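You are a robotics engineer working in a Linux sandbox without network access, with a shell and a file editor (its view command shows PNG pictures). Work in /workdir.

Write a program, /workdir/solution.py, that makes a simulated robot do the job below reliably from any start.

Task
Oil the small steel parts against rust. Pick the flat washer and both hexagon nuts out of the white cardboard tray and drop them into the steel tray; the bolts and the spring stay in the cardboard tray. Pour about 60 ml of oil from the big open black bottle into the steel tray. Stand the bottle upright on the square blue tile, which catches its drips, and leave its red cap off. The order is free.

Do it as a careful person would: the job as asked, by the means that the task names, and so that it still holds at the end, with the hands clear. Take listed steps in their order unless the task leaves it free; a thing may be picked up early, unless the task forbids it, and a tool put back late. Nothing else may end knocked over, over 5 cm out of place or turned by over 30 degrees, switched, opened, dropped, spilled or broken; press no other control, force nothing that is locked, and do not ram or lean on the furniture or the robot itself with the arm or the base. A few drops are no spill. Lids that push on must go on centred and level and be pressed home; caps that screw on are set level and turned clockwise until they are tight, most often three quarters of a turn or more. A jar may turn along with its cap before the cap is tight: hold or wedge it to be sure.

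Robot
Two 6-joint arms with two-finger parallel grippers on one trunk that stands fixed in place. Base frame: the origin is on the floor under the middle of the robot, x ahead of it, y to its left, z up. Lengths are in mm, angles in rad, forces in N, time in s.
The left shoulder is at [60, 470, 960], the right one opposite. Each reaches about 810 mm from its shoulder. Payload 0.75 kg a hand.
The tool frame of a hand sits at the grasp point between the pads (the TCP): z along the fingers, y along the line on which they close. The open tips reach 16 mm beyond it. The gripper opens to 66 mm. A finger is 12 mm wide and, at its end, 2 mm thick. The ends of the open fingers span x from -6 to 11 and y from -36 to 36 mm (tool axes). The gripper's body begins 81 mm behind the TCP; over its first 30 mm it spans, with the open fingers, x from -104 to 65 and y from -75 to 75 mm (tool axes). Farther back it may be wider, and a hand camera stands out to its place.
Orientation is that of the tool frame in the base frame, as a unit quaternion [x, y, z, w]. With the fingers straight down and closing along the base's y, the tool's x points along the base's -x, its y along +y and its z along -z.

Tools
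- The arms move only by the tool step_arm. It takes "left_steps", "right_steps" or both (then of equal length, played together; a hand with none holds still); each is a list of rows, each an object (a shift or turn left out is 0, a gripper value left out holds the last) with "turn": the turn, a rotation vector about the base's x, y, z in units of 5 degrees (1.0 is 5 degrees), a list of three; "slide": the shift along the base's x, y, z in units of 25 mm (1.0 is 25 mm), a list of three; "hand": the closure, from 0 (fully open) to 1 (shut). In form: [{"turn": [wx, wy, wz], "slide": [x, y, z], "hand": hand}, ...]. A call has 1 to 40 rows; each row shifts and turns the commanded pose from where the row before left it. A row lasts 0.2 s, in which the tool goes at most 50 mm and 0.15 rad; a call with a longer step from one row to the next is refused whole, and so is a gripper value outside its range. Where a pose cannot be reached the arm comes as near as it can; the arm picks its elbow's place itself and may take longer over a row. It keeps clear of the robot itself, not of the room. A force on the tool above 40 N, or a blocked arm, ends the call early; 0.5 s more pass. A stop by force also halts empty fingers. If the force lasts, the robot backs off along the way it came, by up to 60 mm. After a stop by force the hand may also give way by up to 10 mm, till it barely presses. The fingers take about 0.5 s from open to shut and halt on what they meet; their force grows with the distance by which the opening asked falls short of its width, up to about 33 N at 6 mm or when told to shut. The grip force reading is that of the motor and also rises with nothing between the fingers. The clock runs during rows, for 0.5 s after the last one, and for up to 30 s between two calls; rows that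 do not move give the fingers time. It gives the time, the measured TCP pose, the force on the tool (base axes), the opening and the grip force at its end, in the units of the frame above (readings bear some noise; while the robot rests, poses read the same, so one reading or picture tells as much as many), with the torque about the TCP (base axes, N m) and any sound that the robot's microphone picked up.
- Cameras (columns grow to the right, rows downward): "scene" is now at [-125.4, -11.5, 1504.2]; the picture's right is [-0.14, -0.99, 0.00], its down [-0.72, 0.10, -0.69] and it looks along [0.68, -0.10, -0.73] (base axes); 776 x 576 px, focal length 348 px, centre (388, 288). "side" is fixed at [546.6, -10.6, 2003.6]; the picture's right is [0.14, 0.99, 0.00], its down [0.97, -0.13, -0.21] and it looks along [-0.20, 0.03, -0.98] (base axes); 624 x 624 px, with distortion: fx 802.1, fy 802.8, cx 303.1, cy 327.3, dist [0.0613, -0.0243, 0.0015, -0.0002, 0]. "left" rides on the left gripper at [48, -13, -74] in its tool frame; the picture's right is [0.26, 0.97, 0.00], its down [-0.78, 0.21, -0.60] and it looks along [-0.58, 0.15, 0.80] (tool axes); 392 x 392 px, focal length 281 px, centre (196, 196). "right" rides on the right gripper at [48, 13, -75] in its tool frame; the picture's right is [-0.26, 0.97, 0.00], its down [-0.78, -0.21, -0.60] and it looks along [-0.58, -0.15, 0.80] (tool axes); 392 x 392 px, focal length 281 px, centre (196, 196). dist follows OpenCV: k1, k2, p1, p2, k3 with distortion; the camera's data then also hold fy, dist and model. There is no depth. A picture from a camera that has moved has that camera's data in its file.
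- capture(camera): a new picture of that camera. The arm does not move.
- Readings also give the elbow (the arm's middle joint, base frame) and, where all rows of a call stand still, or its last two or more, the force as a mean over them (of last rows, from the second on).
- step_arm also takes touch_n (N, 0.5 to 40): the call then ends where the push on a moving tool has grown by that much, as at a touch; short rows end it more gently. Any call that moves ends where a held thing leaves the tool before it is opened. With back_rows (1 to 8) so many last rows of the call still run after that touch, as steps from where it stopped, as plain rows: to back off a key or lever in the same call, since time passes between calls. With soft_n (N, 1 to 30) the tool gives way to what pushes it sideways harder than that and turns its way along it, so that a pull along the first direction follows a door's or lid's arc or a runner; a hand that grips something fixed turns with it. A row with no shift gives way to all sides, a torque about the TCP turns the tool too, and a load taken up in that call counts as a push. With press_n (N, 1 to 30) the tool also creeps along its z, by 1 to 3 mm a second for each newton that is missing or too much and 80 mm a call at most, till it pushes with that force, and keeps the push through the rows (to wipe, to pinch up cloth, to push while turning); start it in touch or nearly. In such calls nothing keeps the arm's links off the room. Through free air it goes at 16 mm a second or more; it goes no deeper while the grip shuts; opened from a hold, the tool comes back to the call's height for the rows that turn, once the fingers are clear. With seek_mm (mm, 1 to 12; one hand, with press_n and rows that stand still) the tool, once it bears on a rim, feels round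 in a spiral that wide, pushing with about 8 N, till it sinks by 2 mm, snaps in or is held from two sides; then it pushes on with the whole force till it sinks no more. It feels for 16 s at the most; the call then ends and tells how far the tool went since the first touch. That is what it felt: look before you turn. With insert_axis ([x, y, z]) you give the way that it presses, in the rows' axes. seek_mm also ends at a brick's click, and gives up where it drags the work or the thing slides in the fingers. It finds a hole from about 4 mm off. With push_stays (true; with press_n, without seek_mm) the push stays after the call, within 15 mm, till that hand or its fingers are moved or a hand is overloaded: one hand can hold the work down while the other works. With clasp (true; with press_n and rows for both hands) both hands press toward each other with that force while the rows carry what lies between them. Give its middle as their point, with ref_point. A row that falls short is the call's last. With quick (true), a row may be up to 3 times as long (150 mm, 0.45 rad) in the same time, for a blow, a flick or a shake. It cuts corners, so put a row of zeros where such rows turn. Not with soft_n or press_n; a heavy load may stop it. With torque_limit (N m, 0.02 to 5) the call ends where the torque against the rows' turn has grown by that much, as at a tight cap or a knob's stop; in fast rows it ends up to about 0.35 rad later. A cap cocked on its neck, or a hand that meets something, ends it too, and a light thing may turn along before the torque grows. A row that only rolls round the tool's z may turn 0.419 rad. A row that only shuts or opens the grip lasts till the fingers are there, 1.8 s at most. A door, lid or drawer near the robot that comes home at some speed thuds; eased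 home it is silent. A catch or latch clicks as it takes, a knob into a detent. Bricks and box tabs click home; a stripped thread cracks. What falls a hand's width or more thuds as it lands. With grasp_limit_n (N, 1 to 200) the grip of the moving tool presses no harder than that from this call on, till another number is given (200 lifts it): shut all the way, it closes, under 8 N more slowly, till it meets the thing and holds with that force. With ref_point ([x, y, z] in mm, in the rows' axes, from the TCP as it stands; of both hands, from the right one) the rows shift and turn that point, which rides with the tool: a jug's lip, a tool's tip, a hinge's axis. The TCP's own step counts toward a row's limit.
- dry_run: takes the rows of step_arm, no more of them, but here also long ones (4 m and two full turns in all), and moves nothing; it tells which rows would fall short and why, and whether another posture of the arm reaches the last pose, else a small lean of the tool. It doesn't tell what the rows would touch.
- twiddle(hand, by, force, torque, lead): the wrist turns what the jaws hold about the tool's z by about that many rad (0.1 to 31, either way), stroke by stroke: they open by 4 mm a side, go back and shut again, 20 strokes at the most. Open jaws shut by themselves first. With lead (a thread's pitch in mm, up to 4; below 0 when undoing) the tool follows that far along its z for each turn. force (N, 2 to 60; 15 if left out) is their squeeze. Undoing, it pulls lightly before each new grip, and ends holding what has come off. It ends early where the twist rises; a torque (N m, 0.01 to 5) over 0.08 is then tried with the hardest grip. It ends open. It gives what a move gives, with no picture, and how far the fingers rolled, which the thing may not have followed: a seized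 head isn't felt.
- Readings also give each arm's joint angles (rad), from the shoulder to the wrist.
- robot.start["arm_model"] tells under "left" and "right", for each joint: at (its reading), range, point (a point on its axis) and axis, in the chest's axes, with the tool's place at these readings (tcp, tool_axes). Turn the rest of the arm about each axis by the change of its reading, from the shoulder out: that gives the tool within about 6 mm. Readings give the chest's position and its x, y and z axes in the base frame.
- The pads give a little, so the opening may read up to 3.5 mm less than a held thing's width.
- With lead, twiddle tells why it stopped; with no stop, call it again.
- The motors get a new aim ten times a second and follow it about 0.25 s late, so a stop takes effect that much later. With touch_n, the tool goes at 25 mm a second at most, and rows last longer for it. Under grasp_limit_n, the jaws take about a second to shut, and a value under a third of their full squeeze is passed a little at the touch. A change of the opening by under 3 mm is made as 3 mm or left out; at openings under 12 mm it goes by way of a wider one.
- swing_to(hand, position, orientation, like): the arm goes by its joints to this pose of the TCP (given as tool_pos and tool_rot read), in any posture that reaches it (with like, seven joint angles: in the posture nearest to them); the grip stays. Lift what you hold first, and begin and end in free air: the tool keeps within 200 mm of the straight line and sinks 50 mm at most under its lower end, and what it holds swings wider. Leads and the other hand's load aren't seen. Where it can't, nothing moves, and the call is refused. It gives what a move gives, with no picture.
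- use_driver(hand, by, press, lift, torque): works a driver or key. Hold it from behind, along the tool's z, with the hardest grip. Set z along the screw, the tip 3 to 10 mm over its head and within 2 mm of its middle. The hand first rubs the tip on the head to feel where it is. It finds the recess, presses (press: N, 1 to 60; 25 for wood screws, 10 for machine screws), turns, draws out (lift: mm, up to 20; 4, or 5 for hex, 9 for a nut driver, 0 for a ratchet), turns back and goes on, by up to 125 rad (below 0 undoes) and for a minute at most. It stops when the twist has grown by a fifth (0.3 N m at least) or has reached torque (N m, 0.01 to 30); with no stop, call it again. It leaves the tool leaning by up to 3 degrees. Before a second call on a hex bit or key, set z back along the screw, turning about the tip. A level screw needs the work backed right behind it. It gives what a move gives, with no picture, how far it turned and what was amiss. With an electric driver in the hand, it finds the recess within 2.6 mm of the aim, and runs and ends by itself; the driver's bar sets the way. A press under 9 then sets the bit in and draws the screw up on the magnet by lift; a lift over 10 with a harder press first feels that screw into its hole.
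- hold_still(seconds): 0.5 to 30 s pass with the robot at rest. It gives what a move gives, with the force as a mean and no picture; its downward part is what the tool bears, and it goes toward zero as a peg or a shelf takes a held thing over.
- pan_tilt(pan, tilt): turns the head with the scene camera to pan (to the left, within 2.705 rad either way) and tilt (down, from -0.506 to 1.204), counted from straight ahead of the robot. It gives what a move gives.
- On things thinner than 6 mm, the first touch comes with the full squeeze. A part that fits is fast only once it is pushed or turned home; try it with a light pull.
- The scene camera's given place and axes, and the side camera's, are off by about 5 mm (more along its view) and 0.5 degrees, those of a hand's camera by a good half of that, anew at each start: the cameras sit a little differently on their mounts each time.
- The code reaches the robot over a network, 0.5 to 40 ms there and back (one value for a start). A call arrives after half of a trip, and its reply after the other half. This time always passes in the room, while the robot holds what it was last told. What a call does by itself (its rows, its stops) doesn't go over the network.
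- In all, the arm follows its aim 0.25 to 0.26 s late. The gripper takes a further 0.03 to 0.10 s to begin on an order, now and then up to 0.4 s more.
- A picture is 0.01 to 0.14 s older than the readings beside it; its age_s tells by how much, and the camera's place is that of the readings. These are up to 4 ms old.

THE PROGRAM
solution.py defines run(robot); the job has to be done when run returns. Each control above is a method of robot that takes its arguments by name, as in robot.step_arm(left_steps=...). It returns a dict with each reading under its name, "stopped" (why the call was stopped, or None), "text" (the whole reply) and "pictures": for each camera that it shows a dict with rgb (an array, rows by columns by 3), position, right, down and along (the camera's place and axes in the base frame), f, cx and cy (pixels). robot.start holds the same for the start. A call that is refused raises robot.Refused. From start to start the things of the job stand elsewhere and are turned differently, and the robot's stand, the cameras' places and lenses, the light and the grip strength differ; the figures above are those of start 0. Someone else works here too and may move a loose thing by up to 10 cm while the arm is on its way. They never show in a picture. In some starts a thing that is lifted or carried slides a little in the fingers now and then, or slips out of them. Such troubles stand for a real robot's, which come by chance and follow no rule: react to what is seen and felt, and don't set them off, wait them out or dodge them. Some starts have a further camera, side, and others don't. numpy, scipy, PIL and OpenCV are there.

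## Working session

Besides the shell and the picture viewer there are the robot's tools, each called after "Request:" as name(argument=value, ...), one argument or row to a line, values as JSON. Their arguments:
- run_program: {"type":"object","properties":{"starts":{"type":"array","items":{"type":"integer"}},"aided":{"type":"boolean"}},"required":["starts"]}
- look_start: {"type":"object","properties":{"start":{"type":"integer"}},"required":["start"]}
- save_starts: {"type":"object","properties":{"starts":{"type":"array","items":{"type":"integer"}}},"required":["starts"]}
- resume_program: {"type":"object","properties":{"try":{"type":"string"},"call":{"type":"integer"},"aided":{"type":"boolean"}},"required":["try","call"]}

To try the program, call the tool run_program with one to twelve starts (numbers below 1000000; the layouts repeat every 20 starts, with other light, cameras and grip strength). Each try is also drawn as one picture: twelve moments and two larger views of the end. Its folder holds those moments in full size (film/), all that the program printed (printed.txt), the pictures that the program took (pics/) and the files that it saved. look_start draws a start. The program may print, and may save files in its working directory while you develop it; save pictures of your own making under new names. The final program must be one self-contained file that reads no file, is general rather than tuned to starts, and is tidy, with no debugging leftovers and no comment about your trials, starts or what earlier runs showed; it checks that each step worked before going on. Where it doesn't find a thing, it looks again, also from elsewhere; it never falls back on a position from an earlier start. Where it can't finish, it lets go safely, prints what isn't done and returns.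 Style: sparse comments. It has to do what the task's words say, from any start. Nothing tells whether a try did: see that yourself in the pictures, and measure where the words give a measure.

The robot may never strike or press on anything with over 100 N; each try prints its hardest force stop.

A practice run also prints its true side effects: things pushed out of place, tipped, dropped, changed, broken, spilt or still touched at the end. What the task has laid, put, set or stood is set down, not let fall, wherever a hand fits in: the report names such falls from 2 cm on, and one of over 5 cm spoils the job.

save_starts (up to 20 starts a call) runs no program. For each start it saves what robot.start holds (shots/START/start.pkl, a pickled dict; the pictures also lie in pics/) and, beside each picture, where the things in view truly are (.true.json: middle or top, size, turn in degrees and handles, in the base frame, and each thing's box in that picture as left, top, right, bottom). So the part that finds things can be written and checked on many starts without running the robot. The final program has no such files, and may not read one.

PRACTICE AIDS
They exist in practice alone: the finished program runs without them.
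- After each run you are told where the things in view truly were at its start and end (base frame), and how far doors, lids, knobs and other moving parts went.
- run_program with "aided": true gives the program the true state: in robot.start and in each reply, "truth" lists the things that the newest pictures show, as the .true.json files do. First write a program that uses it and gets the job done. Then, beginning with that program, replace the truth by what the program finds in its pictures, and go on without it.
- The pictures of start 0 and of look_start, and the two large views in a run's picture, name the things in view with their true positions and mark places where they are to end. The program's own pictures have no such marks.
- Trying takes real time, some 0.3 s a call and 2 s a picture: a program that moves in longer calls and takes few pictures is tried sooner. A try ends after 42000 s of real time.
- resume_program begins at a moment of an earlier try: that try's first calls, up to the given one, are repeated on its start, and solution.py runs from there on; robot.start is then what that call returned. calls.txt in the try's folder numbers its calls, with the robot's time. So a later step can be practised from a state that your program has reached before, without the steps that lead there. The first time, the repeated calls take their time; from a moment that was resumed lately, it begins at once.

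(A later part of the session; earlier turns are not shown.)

```bash
cd /workdir && ls && wc -l src/*
```

```text
dev
pics
runs
shots
solution.py
src
start0
summ.py
v
   67 src/a_head.py
  195 src/b_arm.py
  385 src/c_see.py
  120 src/d_parts.py
   41 src/e_oil.py
  530 src/f_job.py
 1338 total
```

```bash
cd /workdir && cat src/[a-f]_*.py | grep -v '#D$' > /tmp/clean.py && wc /tmp/clean.py && sed -n 1,520p /tmp/clean.py
```

```text
 1313  8071 63859 /tmp/clean.py
"""Oil the small steel parts: nuts and washer into the steel tray, 60 ml of oil over them, bottle onto the tile."""
import contextlib
import itertools

import cv2
import numpy as np
from scipy.ndimage import gaussian_filter1d, map_coordinates
from scipy.optimize import least_squares
from scipy.spatial import ConvexHull
from scipy.spatial.transform import Rotation

BENCH = 910.0
UP = np.array([0.0, 0.0, 1.0])
JOINTS = [0, 1, 3, 4, 5, 6]


class Trouble(Exception):
    pass


class Slip(Trouble):
    pass


class Blocked(Trouble):
    pass


def unit(v):
    v = np.asarray(v, float)
    return v / (np.linalg.norm(v, axis=-1, keepdims=True) + 1e-12)


def turn(v):
    a = np.sqrt(v[0] ** 2 + v[1] ** 2 + v[2] ** 2)
    if a < 1e-12:
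        return np.eye(3)
    k = np.array([[0, -v[2], v[1]], [v[2], 0, -v[0]], [-v[1], v[0], 0]]) / a
    return np.eye(3) + np.sin(a) * k + (1 - np.cos(a)) * k @ k


def rotvec(R):
    return Rotation.from_matrix(R).as_rotvec()


def yawed(a):
    return turn([0, 0, a])


def heading(a):
    return np.array([np.cos(a), np.sin(a), 0.0])


def bearing(v):
    return np.arctan2(v[1], v[0])


def frame(z, x_hint):
    z = unit(z)
    x = unit(x_hint - z * (np.asarray(x_hint) @ z))
    return np.column_stack([x, np.cross(z, x), z])


def wrap(a, period=2 * np.pi):
    return (a + period / 2) % period - period / 2


# ---------------------------------------------------------------- arms

class Arm:
    """One arm. `q` are the motor readings; `pose` gives where the fingers truly are, by the calibration `cal`."""

    def __init__(self, robot, name):
        self.robot, self.name = robot, name
        start = robot.start
        model = start["arm_model"][name]
        axes, origin = np.array(start["chest axes"], float).T, np.array(start["chest position"], float)
        self.at = np.array(model["at"])[JOINTS]
        self.range = np.array(model["range"])[JOINTS]
        self.points = np.array(model["point"])[JOINTS] @ axes.T + origin
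        self.axes = unit(np.array(model["axis"])[JOINTS] @ axes.T)
        self.tcp = axes @ np.array(model["tcp"]) + origin
        self.tool = Rotation.from_matrix(axes @ np.array(model["tool_axes"]).T).as_matrix()
        self.shoulder = self.points[1]
        picture = start["pictures"][name]
        self.mount = self.tool.T @ (np.array(picture["position"]) - self.tcp)
        self.mount_axes = picture_axes(picture) @ self.tool
        self.cal = np.zeros(12)           # joint offsets, then shift and turn of the hand
        self.load = 0.0
        self.q = self.at.copy()
        self.read(start)
        self.side = np.zeros(6)           # where each joint stands in its friction band
        self.bias = np.array([0, -0.012, -0.006, 0, 0, 0])
        self.aim = self.q + self.bias
        self.goal = self.q.copy()

    def chain(self, q):
        R, t, points, axes = np.eye(3), np.zeros(3), [], []
        for p, a, d in zip(self.points, self.axes, q - self.at):
            points.append(R @ p + t)
            axes.append(R @ a)
            Q = turn(a * d)
            t, R = t + R @ (p - Q @ p), R @ Q
        return R @ self.tcp + t, R @ self.tool, np.array(points), np.array(axes)

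    def solve(self, p, R, q):
        for _ in range(40):
            p0, R0, points, axes = self.chain(q)
            error = np.r_[p - p0, 200 * rotvec(R @ R0.T)]
            if np.abs(error).max() < 0.01:
                break
            J = np.vstack([np.cross(axes, p0 - points).T, 200 * axes.T])
            step = np.linalg.solve(J.T @ J + 4 * np.eye(6), J.T @ error)
            q = np.clip(q + step / max(1, np.abs(step).max() / 0.4), self.range[:, 0], self.range[:, 1])
        return q, np.abs(error).max()

    def pose(self, q=None):
        p, R = self.chain((self.q if q is None else q) + self.cal[:6])[:2]
        return p + R @ self.cal[6:9], R @ turn(self.cal[9:])

    def camera(self, q):
        p, R = self.pose(q)
        return p + R @ self.mount, self.mount_axes @ R.T

    def joints_for(self, p, R, seed=None):
        seed = self.goal if seed is None else seed
        R = R @ turn(-self.cal[9:])
        q, error = self.solve(p - R @ self.cal[6:9], R, seed + self.cal[:6])
        q = q - self.cal[:6]
        inside = (q > self.range[:, 0] + 0.04).all() and (q < self.range[:, 1] - 0.04).all()
        return q if error < 0.3 and inside and q[2] > 0.3 and q[4] > 0.12 else None

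    def posture(self, p, R):
        """Joints for a pose that may lie far from the present one."""
        for roll in 0, -2, 2:
            q = self.joints_for(p, R, np.array([self.goal[0], 0.2, 1.4, 0, 1.3, roll]))
            if q is not None and q[2] > 0.42 and q[4] > 0.22:
                return q

    def looking(self, eye, target, facing):
        """The pose with the camera at eye and the target above the fingers in its picture; the tool's x points to facing."""
        sight = unit(self.mount_axes[2] + [0.17, 0, 0.1])
        R = frame(np.subtract(target, eye), heading(facing)) @ frame(sight, [1, 0, 0]).T
        return eye - R @ self.mount, R

    def read(self, reply):
        n = self.name
        p, R = np.array(reply[n + "_tool_pos"], float), Rotation.from_quat(reply[n + "_tool_rot"]).as_matrix()
        self.q = self.solve(p, R, np.array(reply[n + "_joint angles"])[JOINTS])[0]
        self.width = reply[n + "_gripper_width"]
        self.reply = reply

    def band(self, q):
        p, _, points, _ = self.chain(q)
        reach = np.linalg.norm((points[4] - self.shoulder)[:2])
        extra = self.load * np.linalg.norm((p - self.shoulder)[:2]) / 1000
        return np.array([3, 5 + reach / 38 + 1.4 * extra, 8 + 1.2 * extra, 5 + 0.5 * extra, 4.5 + 0.5 * extra, 3]) / 1000

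    def play(self, path, hand=None, rest=0, lead=2.0, **options):
        """Runs through the joint positions in `path`, one a row, leading each joint by its friction, `lead` bands a row at most."""
        last, before, side = self.q, self.q, self.side.copy()
        rows, aim = [], self.aim
        for q in path:
            moving = np.abs(q - last) > 0.0012
            side = np.clip(side + moving * lead * np.sign(q - last), -1, 1)
            last = np.where(moving, q, last)
            aim, old = last + self.bias + side * self.band(q), aim
            rows += self.rows(old, aim)
        if not rows:
            rows = [{}]
        if hand is not None:
            rows[0]["hand"] = float(np.clip(1 - hand / 66, 0, 1))
        rows += [{} for _ in range(rest)]
        for i in range(0, len(rows), 40):
            self.read(self.robot.step_arm(**{self.name + "_steps": rows[i:i + 40]}, **options))
            if self.reply["stopped"]:
                self.aim, self.goal, self.side = self.q + self.bias, self.q.copy(), np.zeros(6)
                return False
        band = self.band(self.q)
        moved = (np.abs(self.q - before) > 0.002) & (np.abs(last - before) > 0.002)
        stand = (aim - self.q - self.bias) / band
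        self.side = np.where(moved & (np.abs(side) == 1), side, np.clip(stand, -1, 1))
        self.bias = aim - self.q - self.side * band
        self.aim = aim
        if len(path):
            self.goal = path[-1]
        return True

    def follow(self, path, hand=None, rest=0):
        """A move through free air that ends where a held thing is lost. A stretched arm goes on, as its friction reads as force."""
        width = self.width
        for _ in range(4):
            if self.play(path, hand, rest) or (hand is None and self.width < width - 4):
                return
            if self.q[2] > 1.4:
                break
            path = path[np.abs(np.array(path) - self.q).sum(1).argmin():]
        raise Blocked(f"the {self.name} arm was stopped: {self.reply['stopped']}")

    def rows(self, q0, q1):
        (p0, R0), (p1, R1) = self.chain(q0)[:2], self.chain(q1)[:2]
        slide, spin = p1 - p0, rotvec(R1 @ R0.T)
        n = int(max(np.linalg.norm(slide) / 48, np.linalg.norm(spin) / 0.145)) + 1
        return [{"slide": (slide / 25 / n).tolist(), "turn": (np.degrees(spin) / 5 / n).tolist()} for _ in range(n)]

    def line(self, p, R, step=25, q=None):
        q = self.goal if q is None else q
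        p0, R0 = self.pose(q)
        spin = rotvec(R @ R0.T)
        n = int(max(np.linalg.norm(p - p0), 250 * np.linalg.norm(spin)) / step) + 1
        path = []
        for t in np.arange(1, n + 1) / n:
            q = self.joints_for(p0 + t * (p - p0), turn(t * spin) @ R0, q)
            if q is None:
                raise Trouble(f"the {self.name} arm cannot reach {np.round(p)}")
            path.append(q)
        return path

    def swing(self, q1, q=None, step=28):
        q = self.goal if q is None else q
        n = int(np.abs((q1 - q) * [600, 550, 450, 280, 280, 240]).max() / step) + 1
        return [q + t * (q1 - q) for t in np.arange(1, n + 1) / n]

    def creep(self, p, R):
        """A short step that makes up part of the last one's error; returns how far the tool is then from p."""
        q = self.line(p, R, 1000)[-1]
        if self.play([q - 0.4 * (self.goal - self.q)], rest=1, lead=0.4):
            self.goal = q
        return self.pose()[0] - p

    def sink(self, pose_at, distances, limit):
        """Creeps through pose_at(distance) until it stalls or the support passes limit; returns the height left and the most support."""
        most = -np.inf
        for distance in distances:
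            for _ in range(3):
                late = self.creep(*pose_at(distance))[2]
                most = max(most, self.support())
                if most > limit or self.reply["stopped"]:
                    return distance + late, most
                if late < 1.5:
                    break
            if late > 3.2:
                break
        return distance + late, most

    def support(self):
        """The upward force on the tool by the elbow's torque, whose friction is steady while the tool sinks."""
        p, _, points, axes = self.chain(self.q)
        lever = np.cross(axes[2], p - points[2])
        return (lever @ self.reply[self.name + "_force"] + 1000 * axes[2] @ self.reply[self.name + "_torque"]) / lever[2]

    def grip(self, opening, **options):
        self.play([], hand=opening, rest=2, **options)
        return self.width


def picture_axes(picture):
    return Rotation.from_matrix(np.array([picture["right"], picture["down"], picture["along"]], float)).as_matrix()


# ---------------------------------------------------------------- seeing

TIP = np.array([3.6, 0.0, 16.0])          # middle of the fingertips' ends in the tool frame


def finger(depth, opening, side):
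    """The four edges of a finger at these distances from its end: 4 x n x 3, tool frame."""
    d = np.asarray(depth, float)
    front, back, z = 8.7 + 0.204 * d, -1.4 - 0.317 * d, TIP[2] - d
    inner, outer = opening / 2 + 0.078 * d, opening / 2 + np.minimum(1.55 + 0.368 * d, 24)
    edges = [(front + 0.015 * d, outer), (front, inner), (back, inner), (back, outer)]
    return np.array([np.column_stack([x, side * y, z]) for x, y in edges])


def hand_blocks(arm):
    """Corners of blocks that hold the fingers, their rail, the wrist, the bracket and the camera, in the tool frame."""
    fingers = [finger(np.arange(0, 97, 4), arm.width, side).reshape(-1, 3) for side in (-1, 1)]
    return fingers + [block(42, 76, -115, -81), block(40, 40, -280, -81), block(34, 25, -130, -81) - [70, 0, 0],
                      block(14, 14, -35, 8) + arm.mount]


class View:
    """A picture with the place of its camera: that of an arm at its readings, or the head's with its mount error."""

    def __init__(self, picture, arm=None, error=None):
        self.rgb = np.asarray(picture["rgb"], np.float32)
        self.f, self.centre = picture["f"], np.array([picture["cx"], picture["cy"]]) - 0.5
        self.arm, self.error, self.nudge = arm, error, np.zeros(6)
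        if arm:
            self.q, self.opening = arm.q.copy(), arm.width
        else:
            self.given = np.array(picture["position"], float), picture_axes(picture)
        self.unmask()

    def unmask(self):
        """Frees the whole picture but for its border and the camera's own fingers."""
        self.update()
        self.free = np.zeros(self.rgb.shape[:2], np.uint8)
        self.free[3:-3, 3:-3] = 1
        if self.arm:
            self.mask([finger(np.arange(0, 90, 5), self.opening, side).reshape(-1, 3) for side in (-1, 1)], self.arm.pose(self.q), 12)

    def mask(self, blocks, pose, margin):
        for corners in blocks:
            q = (pose[0] + corners @ pose[1].T - self.eye) @ self.axes.T
            q = q[q[:, 2] > 4]
            if len(q) > 2:
                hull = cv2.convexHull(np.int32(q[:, :2] / q[:, 2:] * self.f + self.centre))
                cv2.fillConvexPoly(self.free, hull, 0)
                cv2.polylines(self.free, [hull], True, 0, margin)

    def update(self):
        eye, axes = self.arm.camera(self.q) if self.arm else self.given
        shift = self.nudge if self.arm else self.nudge + self.error
        self.eye, self.axes = eye + shift[:3] @ axes, turn(shift[3:]) @ axes

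    def pixels(self, points):
        q = (points - self.eye) @ self.axes.T
        return np.where(q[..., 2:] > 5, q[..., :2] / np.maximum(q[..., 2:], 5) * self.f + self.centre, -1e4)

    def ground(self, uv, z):
        rays = np.concatenate([(uv - self.centre) / self.f, np.ones_like(uv[..., :1])], -1) @ self.axes
        return self.eye + rays * (z - self.eye[2]) / np.minimum(rays[..., 2:], -1e-3)

    def shade(self, kind):
        r, g, b = np.moveaxis(self.rgb, 2, 0)
        if kind == "blue":
            return 1.5 * np.maximum(b - r, 0) / (b + 30)
        grey = np.log((r + g + b) / 3 + 12)
        return grey if kind == "light" else -grey


def sample(image, uv, outside=0):
    return map_coordinates(image, [uv[..., 1], uv[..., 0]], order=1, cval=outside, output=np.float32)


def rounded(a, b, r, z, n=4):
    angles = [(k + np.arange(n + 1) / max(n, 1)) * np.pi / 2 for k in range(4)]
    signs = [(1, 1), (-1, 1), (-1, -1), (1, -1)]
    return np.array([[i * (a - r) + r * np.cos(t), j * (b - r) + r * np.sin(t), z]
                     for ts, (i, j) in zip(angles, signs) for t in ts])


def block(a, b, low, high):
    return np.vstack([rounded(a, b, 0, low, 0), rounded(a, b, 0, high, 0)])


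class Thing:
    """A thing made of convex parts; `place` is its x, y and yaw, `foot` the height of its frame."""

    def __init__(self, name, parts, shade, period, foot=BENCH):
        self.name, self.parts, self.shade, self.period, self.foot = name, parts, shade, period, foot
        self.faces = [np.unique(ConvexHull(part).equations.round(4), axis=0) for part in parts]
        self.place = np.zeros(3)

    @property
    def at(self):
        return np.array([self.place[0], self.place[1], self.foot])

    def world(self, points):
        return np.asarray(points, float) @ yawed(self.place[2]).T + self.at

    def own(self, points):
        return (points - self.at) @ yawed(self.place[2])

    def covers(self, eye, points, part, reach=1.0):
        """Whether the sight lines to the points (own frame) cross that part."""
        normal, offset = self.faces[part][:, :3], self.faces[part][:, 3] - 2.5
        start, slope = normal @ eye + offset, (points - eye) @ normal.T
        t = -start / np.where(np.abs(slope) < 1e-9, 1e-9, slope)
        return np.where(slope < 0, t, 0).max(1) < np.minimum(np.where(slope >= 0, t, 9).min(1), reach)

    def outline(self, eye, count):
        """Points of the outline seen from eye (own frame), with the outward directions there."""
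        eye, rings = self.own(eye), []
        for part in self.parts:
            q = (part - eye) @ frame(part.mean(0) - eye, [0.3, 0.9, 0.2])
            flat = np.float32(q[:, :2] / np.maximum(q[:, 2:], 1))
            order = cv2.convexHull(flat, returnPoints=False)[:, 0]
            order = np.r_[order, order[0]]
            rings.append((part[order], np.r_[0, np.linalg.norm(np.diff(flat[order], axis=0), axis=1).cumsum()]))
        step, found = sum(ring[1][-1] for ring in rings) / count, []
        for k, (ring, length) in enumerate(rings):
            s = np.arange(step / 2, length[-1], step)
            i = np.searchsorted(length, s) - 1
            edge = ring[i + 1] - ring[i]
            points = ring[i] + edge * ((s - length[i]) / (length[i + 1] - length[i]))[:, None]
            out = unit(np.cross(edge, points - eye))
            out *= np.sign(((points - self.parts[k].mean(0)) * out).sum(1))[:, None]
            keep = np.ones(len(s), bool)
            for other in set(range(len(rings))) - {k}:
                keep &= ~self.covers(eye, points, other, 9)
            found.append((points[keep], out[keep]))
        return [np.vstack(a) for a in zip(*found)]

    def marks(self, view, others=(), count=160):
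        """The outline's visible points (own frame), their pixels and the outward directions in the picture."""
        points, out = self.outline(view.eye, count)
        world = self.world(points)
        uv, out = view.pixels(world), unit((out @ yawed(self.place[2]).T @ view.axes.T)[:, :2])
        keep = sample(view.free, uv) > 0.9
        for other in others:
            for part in range(len(other.parts)) if other is not self else ():
                keep &= ~other.covers(other.own(view.eye), other.own(world), part)
        return points[keep], uv[keep], out[keep]

    def prepare(self, view, gap):
        return np.where(view.free, cv2.GaussianBlur(view.shade(self.shade), (0, 0), gap / 2), np.nan), None

    def contrast(self, image, uv, out, gap):
        inner, outer = sample(image, uv - gap * out, np.nan), sample(image, uv + gap * out, np.nan)
        return np.nan_to_num(0.45 * np.tanh(np.maximum(inner - outer, -0.15) / 0.45))


class Pan(Thing):
    """An open tray that shows by the bright line of its rim, which is the second half of its corners."""

    def outline(self, eye, count):
        rim = self.parts[0][len(self.parts[0]) // 2:]
        rim = np.vstack([rim, rim[:1]])
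        length = np.r_[0, np.linalg.norm(np.diff(rim, axis=0), axis=1).cumsum()]
        s = (np.arange(count) + 0.5) / count * length[-1]
        i = np.searchsorted(length, s) - 1
        points = np.column_stack([np.interp(s, length, c) for c in rim.T])
        return points, unit(np.cross(rim[i + 1] - rim[i], points - self.own(eye)))

    core = np.array([[x, y, 44] for x in np.linspace(-85, 85, 6) for y in np.linspace(-54, 54, 4)])

    def prepare(self, view, gap):
        """The lines in the picture, and what is unlike a plain grey floor."""
        grey = view.shade("light")
        fine, wide = (cv2.GaussianBlur(grey, (0, 0), s) for s in (0.7, 2))
        lines = cv2.dilate(np.clip(4 * (fine - wide), -0.05, 0.4), np.ones((2 * int(gap / 1.3) + 1,) * 2))
        rough = np.minimum(2 * np.hypot(cv2.Sobel(wide, -1, 1, 0), cv2.Sobel(wide, -1, 0, 1)) / 3, 0.3)
        colour = np.ptp(view.rgb, axis=2) / (view.rgb.max(2) + 20)
        bright = np.abs(wide - np.median(grey)) - 0.3
        return lines * view.free, (rough + np.clip(np.maximum(colour - 0.2, bright), 0, 0.4)) * view.free

    def contrast(self, image, uv, out, gap):
        return sample(image, uv)


LIP, NECK = 210, 17


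class Bottle(Thing):
    """The oil bottle: dark but for its label, with a black mouth."""

    core = np.array([[x, y, LIP] for x, y in ((0, 0), (7, 0), (-7, 0), (0, 7), (0, -7))] + [[0, 0, z] for z in (30, 60, 90)])

    def __init__(self):
        rings = [(47, 24, 15, 0), (57, 25, 14, 3), (58.6, 26.2, 13.5, 138), (55.6, 24.2, 14, 152), (41.3, 23.1, 14.2, 169),
                 (26.4, 20.2, 13.1, 183), (17.4, 18.8, 14, 192)]
        body = np.vstack([rounded(*ring) for ring in rings] + [block(16, 28, 8, 140)])
        neck = np.vstack([rounded(NECK, NECK, NECK, z, 6) for z in (190.5, LIP)])
        super().__init__("oil bottle", [body, neck], "dark", np.pi)

    def prepare(self, view, gap):
        grey = view.rgb.mean(2)
        ratio = grey / np.median(grey)
        odd = np.where(ratio > 2.2, 0.5, np.clip((ratio - 0.25) / 0.65, 0, 1)) * 0.25 - 0.15
        return super().prepare(view, gap)[0], None if view.arm else np.where(view.free, odd, -0.15)

    def contrast(self, image, uv, out, gap):
        step = np.nan_to_num(sample(image, uv - gap * out, np.nan) - sample(image, uv + gap * out, np.nan))
        return np.where(step < -0.45, 0.1, 0.3 * np.tanh(np.maximum(step, -0.1) / 0.3))


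def make_things():
    tile = Thing("blue tile", [block(75, 75, 7.2, 7.8)], "blue", np.pi / 2)
    card = Thing("cardboard tray", [block(100, 55, 0, 40)], "light", np.pi)
    steel = Pan("steel tray", [np.vstack([rounded(126, 75, 6, 40), rounded(134, 84, 9, 85)])], "line", np.pi)
    return tile, card, steel, Bottle()


def search(thing, views, middle, span, step, yaws, others=()):
    """Tries the thing's outline on a grid of places, leaves it at the best and returns the contrast there."""
    line = np.arange(-span, span + 0.1, step)
    shifts = np.stack(np.meshgrid(line, line, [0]), -1).reshape(-1, 3)
    scores, counts = np.zeros((2, len(yaws), len(shifts)))
    for view in views:
        gap = max(0.6 * max(step, 1.5) * view.f / np.linalg.norm(np.r_[middle[:2], thing.foot + 50] - view.eye), 1.2)
        image, odd = thing.prepare(view, gap)
        for i, yaw in enumerate(yaws):
            thing.place[:] = middle[0], middle[1], yaw
            points, _, out = thing.marks(view, others, 72)
            scores[i] += thing.contrast(image, view.pixels(thing.world(points) + shifts[:, None]), out, gap).sum(1)
            if odd is not None:
                scores[i] -= sample(odd, view.pixels(thing.world(thing.core) + shifts[:, None])).mean(1) * len(points)
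            counts[i] += len(points)
    scores /= np.maximum(counts, 40)
    i, k = np.unravel_index(scores.argmax(), scores.shape)
    thing.place[:] = middle[0] + shifts[k, 0], middle[1] + shifts[k, 1], wrap(yaws[i], thing.period)
    return scores[i, k]


def sharpen(thing, views, span, others=()):
    """Searches round the thing's place on finer and finer grids."""
    turns = thing.period / 2 if span > 20 else 0.2
    while span > 2:
        score = search(thing, views, thing.place.copy(), span, span / 4, thing.place[2] + np.linspace(-turns, turns, 11), others)
        span, turns = span / 2.5, turns / 3
    return score


def find(thing, view, others=()):
    """Searches the part of the bench where the thing can be worked on, in a picture of the head."""
    found = []
    for x in (330, 450, 570):
        for y in (-60, 60, 180, 300) if "tray" in thing.name else (-330, -210, -90, 30):
            for yaws in np.array_split(np.arange(0, thing.period, 0.11), 3):
                found.append((search(thing, [view], (x, y), 60, 6, yaws, others), *thing.place))
    best = []
    for _, *place in sorted(found, reverse=True)[:10]:
        thing.place[:] = place
        best.append((sharpen(thing, [view], 14, others), *thing.place))
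    score, *thing.place[:] = max(best)
    return score
```

```bash
cd /workdir && sed -n 520,920p /tmp/clean.py
```

```text
def seat(bottle, views, foot, attitude, pivot, axis, mouth_shows):
    """Finds how the bottle has slid down and swung in jaws that close along axis at pivot; returns foot, attitude and contrast."""
    mouth = np.array([r * heading(a) + LIP * UP for r in (5, 13) for a in np.linspace(0, 2 * np.pi, r, endpoint=False)])
    for span, drop, swing in (12, min(LIP + 10 - (pivot - foot) @ attitude[:, 2], 90), 0.5), (4, 0, 0.09), (1.5, 0, 0.03):
        grid = np.meshgrid(0, np.linspace(-span, span, 9), -np.arange(-span, span + max(drop, 0) + 0.1, span / 4))
        shifts = np.stack(grid, -1).reshape(-1, 3) @ frame(attitude[:, 2], axis).T
        turns = [turn(a * axis) for a in np.linspace(-swing, swing, 25)]
        scores = np.zeros((len(turns), len(shifts)))
        for view in views:
            gap = max(0.15 * span * view.f / np.linalg.norm(pivot - view.eye), 1.2)
            image, grey = bottle.prepare(view, gap)[0], cv2.GaussianBlur(view.rgb.mean(2), (0, 0), 0.8)
            black = 0.15 * mouth_shows * np.clip(1.5 - 2.5 * grey / np.median(grey), 0, 1)
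            points, out = bottle.outline(bottle.world((view.eye - foot) @ attitude), 160)
            shown = max(sample(view.free, view.pixels(foot + points @ attitude.T)).sum(), 30)
            for i, R in enumerate(turns):
                outline, hole = (view.pixels(pivot + (foot + p @ attitude.T - pivot) @ R.T + shifts[:, None]) for p in (points, mouth))
                across = unit((out @ (view.axes @ R @ attitude).T)[:, :2])
                scores[i] += bottle.contrast(image, outline, across, gap).sum(1) / shown / len(views) + sample(black, hole).mean(1)
        i, k = np.unravel_index(scores.argmax(), scores.shape)
        foot, attitude = pivot + turns[i] @ (foot - pivot) + shifts[k], turns[i] @ attitude
    return foot, attitude, scores[i, k]


def edges(view, thing, others, reach):
    """Measures where the outline's points truly lie in the picture, within reach pixels."""
    points, uv, out = thing.marks(view, others)
    s = np.arange(-reach - 2, reach + 2.01, 0.25)
    channel = {"blue": view.rgb[..., 2], "light": view.rgb[..., 1], "dark": -view.rgb.mean(2)}[thing.shade]
    along = out[:, ::-1] * [1, -1]
    profile = sum(map_coordinates(channel, np.moveaxis((uv + k * along)[:, None] + s[:, None] * out[:, None], 2, 0)[::-1],
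                                  order=1, mode="nearest") for k in (-1.5, 0, 1.5)) / 3
    slope = -4 * gaussian_filter1d(profile, 3, axis=1, order=1)[:, 8:-8]
    k = slope.argmax(1)
    keep = (slope.max(1) > (1.5 if thing.shade == "dark" else 6)) & (k > 0) & (k < slope.shape[1] - 1)
    return view, thing, points[keep], (uv + s[k + 8, None] * out)[keep], out[keep]


def misses(measured):
    for view in {m[0] for m in measured}:
        view.update()
    return np.concatenate([((view.pixels(thing.world(points)) - uv) * out).sum(1) for view, thing, points, uv, out in measured])


def adjust(errors, unknowns, scale):
    """Robust least squares over arrays that are changed in place; unknowns are (array, expected value, spread)."""
    expected, spread = (np.concatenate([np.broadcast_to(u[k], u[0].shape) for u in unknowns]) for k in (1, 2))
    ends = np.cumsum([len(u[0]) for u in unknowns])[:-1]

    def cost(x):
        for u, part in zip(unknowns, np.split(expected + x * spread, ends)):
            u[0][:] = part
        e = errors()
        return np.r_[np.sign(e) * scale * np.sqrt(np.log1p((e / scale) ** 2)) / 1.5, x]

    x = (np.concatenate([u[0] for u in unknowns]) - expected) / spread
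    cost(least_squares(cost, x, method="lm", diff_step=1e-6, xtol=1e-4, ftol=1e-4).x)


def fit(views, things, others, unknowns, reaches):
    """Lays the things' outlines on the pictures' edges; returns the share of each outline that is met."""
    for reach in reaches:
        measured = [edges(view, thing, others, reach) for view in views for thing in things]
        adjust(lambda: misses(measured), unknowns, max(reach / 5, 0.6))
    met = np.array([(np.abs(misses([m])) < 1).sum() for m in measured])
    return (met / [max(len(thing.marks(view, others)[0]), 25) for view in views for thing in things]).reshape(len(views), -1)


def aim_view(view, things, others):
    """Finds by how much an uncalibrated hand camera is turned and shifted."""
    line = np.radians(np.arange(-12, 12.1, 0.75))
    turns = np.stack(np.meshgrid(line, line, np.radians(np.arange(-8, 8.1, 2))), -1).reshape(-1, 3)
    axes, score = Rotation.from_rotvec(turns).as_matrix() @ view.axes, 0
    for thing in things:
        image = thing.prepare(view, 5)[0]
        points, _, out = thing.marks(view, others, 80)
        q = np.einsum("kij,nj->kni", axes, thing.world(points) - view.eye)
        score = score + thing.contrast(image, q[..., :2] / np.maximum(q[..., 2:], 1) * view.f + view.centre, out, 5).sum(1)
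    view.nudge[3:] = turns[score.argmax()]
    view.update()
    fit([view], things, others, [(view.nudge, 0, [30, 30, 30, 0.2, 0.2, 0.2])], (14, 9, 5, 3))


def fit_mount(arm, views):
    """Places the hand's camera by the edges of the fingers in its pictures."""
    greys = [view.shade("light") for view in views]
    edge = np.median([np.hypot(cv2.Sobel(g, -1, 1, 0), cv2.Sobel(g, -1, 0, 1)) for g in greys], 0)
    view, t, lines = views[0], np.linspace(0.12, 0.88, 8)[:, None], []
    for side in (-1, 1):
        f = finger([0, 50, 70], view.opening, side)
        notch = np.array([[2.8, 1.5, -2.7], [10.4, 4.2, -37.7], [-13.5, 5.4, -52.7]])
        notch = (notch + [0, view.opening / 2, 0]) * [1, side, 1]
        lines += [f[0, :2], f[1, :2], f[2, ::2], f[1:3, 0], notch[:2], notch[::2]]
    points = np.vstack([a + t * (b - a) for a, b in lines])
    along = np.repeat([unit(b - a) for a, b in lines], len(t), 0)

    def pixels(p, x):
        q = (p - arm.mount - x[..., None, :3]) @ (turn(x.reshape(-1, 6)[0, 3:]) @ arm.mount_axes).T
        return q[..., :2] / q[..., 2:] * view.f + view.centre

    line = np.arange(-9.6, 9.7, 0.6)
    grid = np.stack(np.meshgrid(line, line, line, 0, 0, 0), -1).reshape(-1, 6)
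    x = grid[np.nanmean(sample(cv2.GaussianBlur(np.minimum(edge, 0.8), (0, 0), 1.5), pixels(points, grid), np.nan), 1).argmax()]
    for reach in (4, 3, 2):
        uv, s = pixels(points, x), np.arange(-reach, reach + 0.01, 0.25)
        tangent = unit(pixels(points + along, x) - uv)
        out = tangent[:, ::-1] * [1, -1]
        profile = sum(sample(edge, (uv + k * tangent)[:, None] + s[:, None] * out[:, None]) for k in range(-2, 3)) / 5
        profile = gaussian_filter1d(profile, 2.5, axis=1)
        keep, seen = profile.max(1) > 0.2, uv + s[profile.argmax(1), None] * out
        adjust(lambda: 4 * ((pixels(points, x) - seen) * out).sum(1)[keep], [(x, 0, [3, 3, 3, 0.005, 0.005, 0.005])], 2)
    arm.mount, arm.mount_axes = arm.mount + x[:3], turn(x[3:]) @ arm.mount_axes
    for view in views:
        view.unmask()


def calibrate(arms, views, head, guides, others):
    """Fits the arms' joint offsets, the head camera's error and the guides' places to all views at once."""
    unknowns = [(arm.cal, 0, [0.02, 0.015, 0.015, 0.05, 0.03, 0.05, 1.5, 1.5, 1.5, 0.003, 0.003, 0.003]) for arm in arms]
    unknowns += [(head.error, 0, [3, 3, 5, 0.007, 0.007, 0.007])] + [(g.place, g.place.copy(), [30, 30, 0.2]) for g in guides]
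    measured = [edges(view, guide, others, 3) for view in views + [head] for guide in guides]
    for view in views:
        view.nudge[:] = 0
    for scale in (30, 3):
        adjust(lambda: misses(measured), unknowns, scale)
    return fit(views + [head], guides, others, unknowns, (5, 3, 2))
# ---------------------------------------------------------------- small parts

class Part:
    """A washer or nut that lies flat: its outer and inner half widths, height, number of sides and the height to hold it at."""

    def __init__(self, name, outer, inner, height, sides, hold):
        self.name, self.outer, self.inner, self.height, self.sides, self.hold = name, outer, inner, height, sides, hold

    def fits(self, opening):
        return -4 < opening - 2 * self.outer < 3

    def ring(self, half, yaw, count):
        """Points round the ring (as complex numbers) and the outward directions there."""
        a = (np.arange(count) + 0.5) * 2 * np.pi / count
        face = a - wrap(a, 2 * np.pi / self.sides)
        return half / np.cos(a - face) * np.exp(1j * (a + yaw)), np.exp(1j * (face + yaw))

    def stencil(self, yaw):
        stencil = np.zeros((71, 71), complex)
        for half, share in (self.outer, 0.7), (self.inner, 0.3):
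            points, out = self.ring(half, yaw, 360)
            at = np.round(points * FINE + 35 + 35j)
            np.add.at(stencil, (at.imag.astype(int), at.real.astype(int)), share / 360 * out ** 2)
        return stencil


WASHER, NUT = Part("washer", 14, 5.3, 2, 360, 0), Part("nut", 8, 4.2, 8, 6, 1.5)
FINE = 2                                  # pixels a millimetre in a plan
FLOOR = 4                                 # the cardboard's thickness


def plan(view, tray, half, height):
    """The picture laid flat on a level over the tray: grid points, edge directions as doubled angles, free mask."""
    x, y = np.meshgrid(*(np.arange(-h, h, 1 / FINE) for h in half))
    grid = tray.world(np.dstack([x, y, np.full_like(x, height)]))
    uv = view.pixels(grid)
    r, g, b = (np.log(sample(view.rgb[..., k], uv) + 15) for k in range(3))
    edge = power = 0
    for channel, blur, gain in ((r + g + b) / 3, 1.2, 1), ((r + g) / 2 - b, 1.8, 3):
        smooth = cv2.GaussianBlur(gain * channel, (0, 0), blur)
        slope = (cv2.Sobel(smooth, -1, 1, 0) + 1j * cv2.Sobel(smooth, -1, 0, 1)) / 8
        edge, power = edge + slope ** 2, power + np.abs(slope) ** 2
    free = sample(view.free, uv) > 0.9
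    return grid, free * edge / (power + 0.018 ** 2), free


def spot(part, view, tray, half, floor, least=0.5):
    """All places in the tray where such a part shows, best first: score, the middle of its foot, yaw of a flat."""
    grid, edge, free = plan(view, tray, half, floor + part.height)
    yaws = np.arange(0, 2 * np.pi / part.sides - 0.01, 0.07)
    scores = []
    for yaw in yaws:
        stencil = part.stencil(yaw)
        match = cv2.filter2D(edge.real, -1, stencil.real) + cv2.filter2D(edge.imag, -1, stencil.imag)
        scores.append(match / np.maximum(cv2.filter2D(np.float32(free), -1, np.abs(stencil)), 0.7))
    best, found = cv2.GaussianBlur(np.max(scores, 0), (0, 0), 0.8), []
    while best.max() > least:
        i, j = np.unravel_index(best.argmax(), best.shape)
        found.append((best[i, j], grid[i, j] - part.height * UP, tray.place[2] + yaws[np.argmax([s[i, j] for s in scores])]))
        cv2.circle(best, (int(j), int(i)), int(1.5 * part.outer * FINE), 0, -1)
    return found


def clutter(view, tray, low):
    """A function that gives the distance from points to what lies in the cardboard tray, but for the (foot, part) in low."""
    grid, edge, _ = plan(view, tray, (94, 49), FLOOR + 6)
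    strong = np.abs(edge) > 0.9
    for at, part in low:
        strong &= np.linalg.norm((grid - at)[..., :2], axis=2) > part.outer + 4
    taken = cv2.erode(cv2.dilate(np.uint8(strong), np.ones((7, 7))), np.ones((11, 11)))
    distance = cv2.distanceTransform(1 - taken, cv2.DIST_L2, 5) - cv2.distanceTransform(taken, cv2.DIST_L2, 5)
    return lambda points: sample(distance / FINE, (tray.own(points)[:, :2] + [94, 49]) * FINE, 20)


def card_gap(card, points):
    """How far the points stay from the cardboard tray's walls."""
    p = card.own(points)
    q = np.abs(p[:, :2]) - [100, 55]
    outside = np.linalg.norm(np.maximum(q, 0), axis=1) + np.minimum(q.max(1), 0)
    gaps = np.column_stack([np.maximum(outside, -outside - 3), p[:, 2] - 40])
    return (np.linalg.norm(np.maximum(gaps, 0), axis=1) + np.minimum(gaps.max(1), 0)).min()


def steel_gap(steel, points):
    """How far the points stay from the steel tray, taken as a solid."""
    p = steel.own(points)
    flare = np.interp(p[:, 2], (40, 86), (9, 0))
    gaps = np.column_stack([np.abs(p[:, :2]) - [135, 85] + flare[:, None], np.abs(p[:, 2] - 63) - 23])
    return (np.linalg.norm(np.maximum(gaps, 0), axis=1) + np.minimum(gaps.max(1), 0)).min()


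def hand_points(arm, opening):
    """Points on the fingers and on the fronts of their rail, the bracket and the camera, in the tool frame."""
    edges = np.array([finger(np.arange(0, 97, 3), opening, side) for side in (-1, 1)])
    fingers = np.array([edges, (edges + np.roll(edges, 1, 1)) / 2])
    rail = np.stack(np.meshgrid(np.linspace(-40, 40, 9), np.linspace(-75, 75, 16), -81), -1)
    bracket = np.stack(np.meshgrid(np.linspace(-104, -45, 7), np.linspace(-25, 25, 6), -88), -1)
    camera = arm.mount + np.array([[i, j, 0] for i in (-12, 0, 12) for j in (-12, 0, 12)]) @ arm.mount_axes
    return np.vstack([points.reshape(-1, 3) for points in (fingers, rail, bracket, camera)])


def pinches(arm, part, at, yaw, card, steel, free):
    """Ways to pinch the part with both fingertips low beside it, the roomiest first: cost, TCP from the part, rotation, opening."""
    found = []
    for facing in np.radians(np.arange(60, 281, 5)):
        off_flat = wrap(facing + np.pi / 2 - yaw, 2 * np.pi / part.sides)
        width = 2 * part.outer * np.cos(np.pi / part.sides - abs(off_flat)) / np.cos(np.pi / part.sides)
        for play in 2.5, 3.5:
            points = hand_points(arm, width + 2 * play)
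            for lean, aside in itertools.product(np.radians(np.r_[-40:-20:2.5, -20:21:5]), (-4, -2, 0, 2, 4)):
                R = frame(-UP, heading(facing)) @ turn([0, lean, 0])
                raised = 5 * abs(np.sin(lean)) + aside * R[2, 0]
                offset = -R @ (TIP + [aside, 0, 0]) + (raised + part.hold) * UP
                world = at + offset + points @ R.T
                cost = (np.exp(-card_gap(card, world) / 2) + 3 * np.exp(-steel_gap(steel, world) / 2.5)
                        + 0.8 * np.exp(-free(world[world[:, 2] < at[2] + 7]).min() / 1.5)
                        + np.exp(-play / 1.2) + 2 * np.exp((raised + part.hold - part.height) / 0.9) + 0.8 * lean ** 2
                        + 0.025 * aside ** 2 + 0.35 * np.sin(3 * off_flat) ** 2 + 0.02 * (facing - 2.8) ** 2)
                found.append((cost, offset, R, width + 2 * play))
    return sorted(found, key=lambda way: way[0])
# ---------------------------------------------------------------- oil

PAN_FLOOR = 44                            # the steel tray's floor above the bench
ML_PER_TINT = 0.016                       # oil on a square millimetre of that floor, by how much it yellows it


def linear(rgb):
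    return np.where(rgb > 10.3, ((rgb / 255 + 0.055) / 1.055) ** 2.4, rgb / 3294.6) + 1e-4


class Gauge:
    """Tells the oil in the steel tray by its colour, against pictures of the dry tray from a camera that stands still."""

    def __init__(self, view, tray):
        x, y = np.meshgrid(np.arange(-128, 129, 2), np.arange(-78, 79, 2))
        self.uv = view.pixels(tray.world(np.dstack([x, y, np.full_like(x, PAN_FLOOR)])))
        self.around = np.uint8(view.rgb.max(2) < 200)
        cv2.fillConvexPoly(self.around, cv2.convexHull(np.int32(self.uv.reshape(-1, 2))), 0)
        self.first = linear(cv2.GaussianBlur(view.rgb, (0, 0), 1.5))
        self.dry = [self.floor(view)]
        self.amount = self.change = 0.0

    def floor(self, view):
        """The floor's colours at the first picture's exposure."""
        light = linear(cv2.GaussianBlur(view.rgb, (0, 0), 1.5))
        light /= np.median((light / self.first)[self.around > 0], 0)
        return np.dstack([sample(light[..., k], self.uv, 1) for k in range(3)]) ** (1 / 2.2)

    def rise(self, view):
        """The oil that has come since the last picture. A sudden change of colour, as when the pool comes to rest, is left out."""
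        floor = self.floor(view)
        ratio = floor / np.mean(self.dry[-7:-2] or self.dry, 0)
        tint = np.minimum(ratio[..., :2].mean(2) - ratio[..., 2], 0.5)
        wet = cv2.morphologyEx(np.uint8(tint > 0.07), cv2.MORPH_OPEN, np.ones((4, 4)))
        amount = 4 * ML_PER_TINT * (tint * wet).sum()
        if amount < 0.35:
            self.dry.append(floor)
        before, self.change, self.amount = self.change, amount - self.amount, amount
        return self.change if abs(self.change - before) < 9 else 0.0


# ---------------------------------------------------------------- the job

HOME = np.array([0.0, -0.45, 1.33, 0.0, 2.05, 0.0])
PARKED = {"left": 0.8, "right": 0.0}      # waist angles that leave the head a free view
SURE = {"blue tile": 0.2, "cardboard tray": 0.17, "steel tray": 0.06, "oil bottle": 0.2}
# Camera places (from the thing looked at) and headings in degrees that tell an arm's joint offsets apart.
SIGHTS = {
    "left": [(-180, 90, 260, 90), (-170, -40, 230, 170), (-20, -60, 280, 240), (-50, 90, 250, 90), (-40, 60, 360, 170)],
    "right": [(-180, -150, 270, 180), (-100, -150, 230, 250), (-90, -30, 250, 300), (-150, 160, 250, 140), (-10, -20, 370, 160)],
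}
# The same for the bottle, from the arm's line to it.
BOTTLE_SIGHTS = [(-140, 110, 360, 140), (-140, -110, 360, 220), (-260, 90, 320, 140), (-260, -90, 320, 220), (-330, 0, 300, 180)]
CLEAR = BENCH + 320                       # the right hand's height over the bottle
OIL = 60
SLANT = np.radians(37)                    # how steeply the fingers point down at the bottle


def slanted(facing):
    return frame(np.cos(SLANT) * heading(facing) - np.sin(SLANT) * UP, -UP)


def by_neck(foot, facing):
    return foot + 10 * heading(facing) + 201 * UP - slanted(facing) @ TIP, slanted(facing)


def by_body(foot, facing):
    return foot - 4 * heading(facing) + 110 * UP, slanted(facing)


class Bench:
    """The robot and what it knows of the things on the bench."""

    def __init__(self, robot):
        self.robot = robot
        self.left, self.right = Arm(robot, "left"), Arm(robot, "right")
        self.things = self.tile, self.card, self.steel, self.bottle = make_things()
        self.head_error = np.zeros(6)
        self.hold = None                  # the held bottle's foot and attitude in the right hand's frame
        self.poured = 0.0

    def head(self):
        view = View(self.robot.capture(camera="scene")["pictures"]["scene"], error=self.head_error)
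        view.mask(hand_blocks(self.right), self.right.pose(), 2)
        return view

    def shot(self, arm):
        return View(self.robot.capture(camera=arm.name)["pictures"][arm.name], arm)

    def shot_from(self, arm, q):
        arm.follow(arm.swing(q), hand=66, rest=1)
        return self.shot(arm)

    def park(self, arm):
        raised = np.r_[arm.goal[0], HOME[1:]]
        arm.follow(arm.swing(raised) + arm.swing(np.r_[PARKED[arm.name], HOME[1:]], raised))

    def locate(self, things):
        """Finds the things with the head, turning it where one does not show; returns the last view."""
        pan, tilt = self.robot.start["head pan, tilt"]
        for k, (left, down) in enumerate([(0, 0), (0.25, 0.1), (-0.25, 0.1), (0, -0.15)]):
            if k:
                self.robot.pan_tilt(pan=pan + left, tilt=min(tilt + down, 1.2))
            view = self.head()
            things = [thing for thing in things if find(thing, view) < SURE[thing.name]]
            if not things:
                return view
        raise Trouble(f"the {things[0].name} is not to be seen")

    def survey(self):
        """Finds the things, and calibrates both arms and all cameras on the tile and the cardboard tray."""
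        guides = self.tile, self.card
        for _ in range(3):
            for arm in self.left, self.right:
                self.park(arm)
            self.locate(self.things)
            views = self.sights(self.right, self.tile, self.card) + self.sights(self.left, self.card, self.tile)
            head = self.head()
            met = calibrate([self.left, self.right], views, head, guides, self.things)
            if met.max(1).min() > 0.5:
                for thing in self.steel, self.bottle:
                    sharpen(thing, views + [head], 14, self.things)
                return
        raise Trouble("the cameras do not agree")

    def sights(self, arm, near, far):
        views = []
        for *offset, facing in SIGHTS[arm.name]:
            q = arm.joints_for(*arm.looking(near.at + offset, 0.8 * near.at + 0.2 * far.at, np.radians(facing)), HOME)
            if q is not None:
                views.append(self.shot_from(arm, q))
        if len(views) < 3:
            raise Trouble(f"the {near.name} is out of reach")
        self.park(arm)
        fit_mount(arm, views)
        for view in views:
            aim_view(view, (near, far), self.things)
        return views

    def look(self, eye, target, facings=(185, 205, 225, 245, 265)):
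        """A picture from the left hand's camera at eye, with the first of the headings (degrees) that can be reached."""
        for facing in facings:
            q = self.left.posture(*self.left.looking(eye, target, np.radians(facing)))
            if q is not None:
                return self.shot_from(self.left, q)
        raise Trouble(f"the left camera cannot get to {np.round(eye)}")

    def moved(self, thing, views):
        """Takes the thing's place anew, from views that begin with the head's; returns whether it has been moved."""
        old = thing.place.copy()
        here = [sharpen(thing, views, span, self.things) for span in (14, 6)][-1]
        near = thing.place.copy()
        find(thing, views[0], self.things)
        there = [sharpen(thing, views, span, self.things) for span in (14, 6)][-1]
        if there < 1.1 * here:
```

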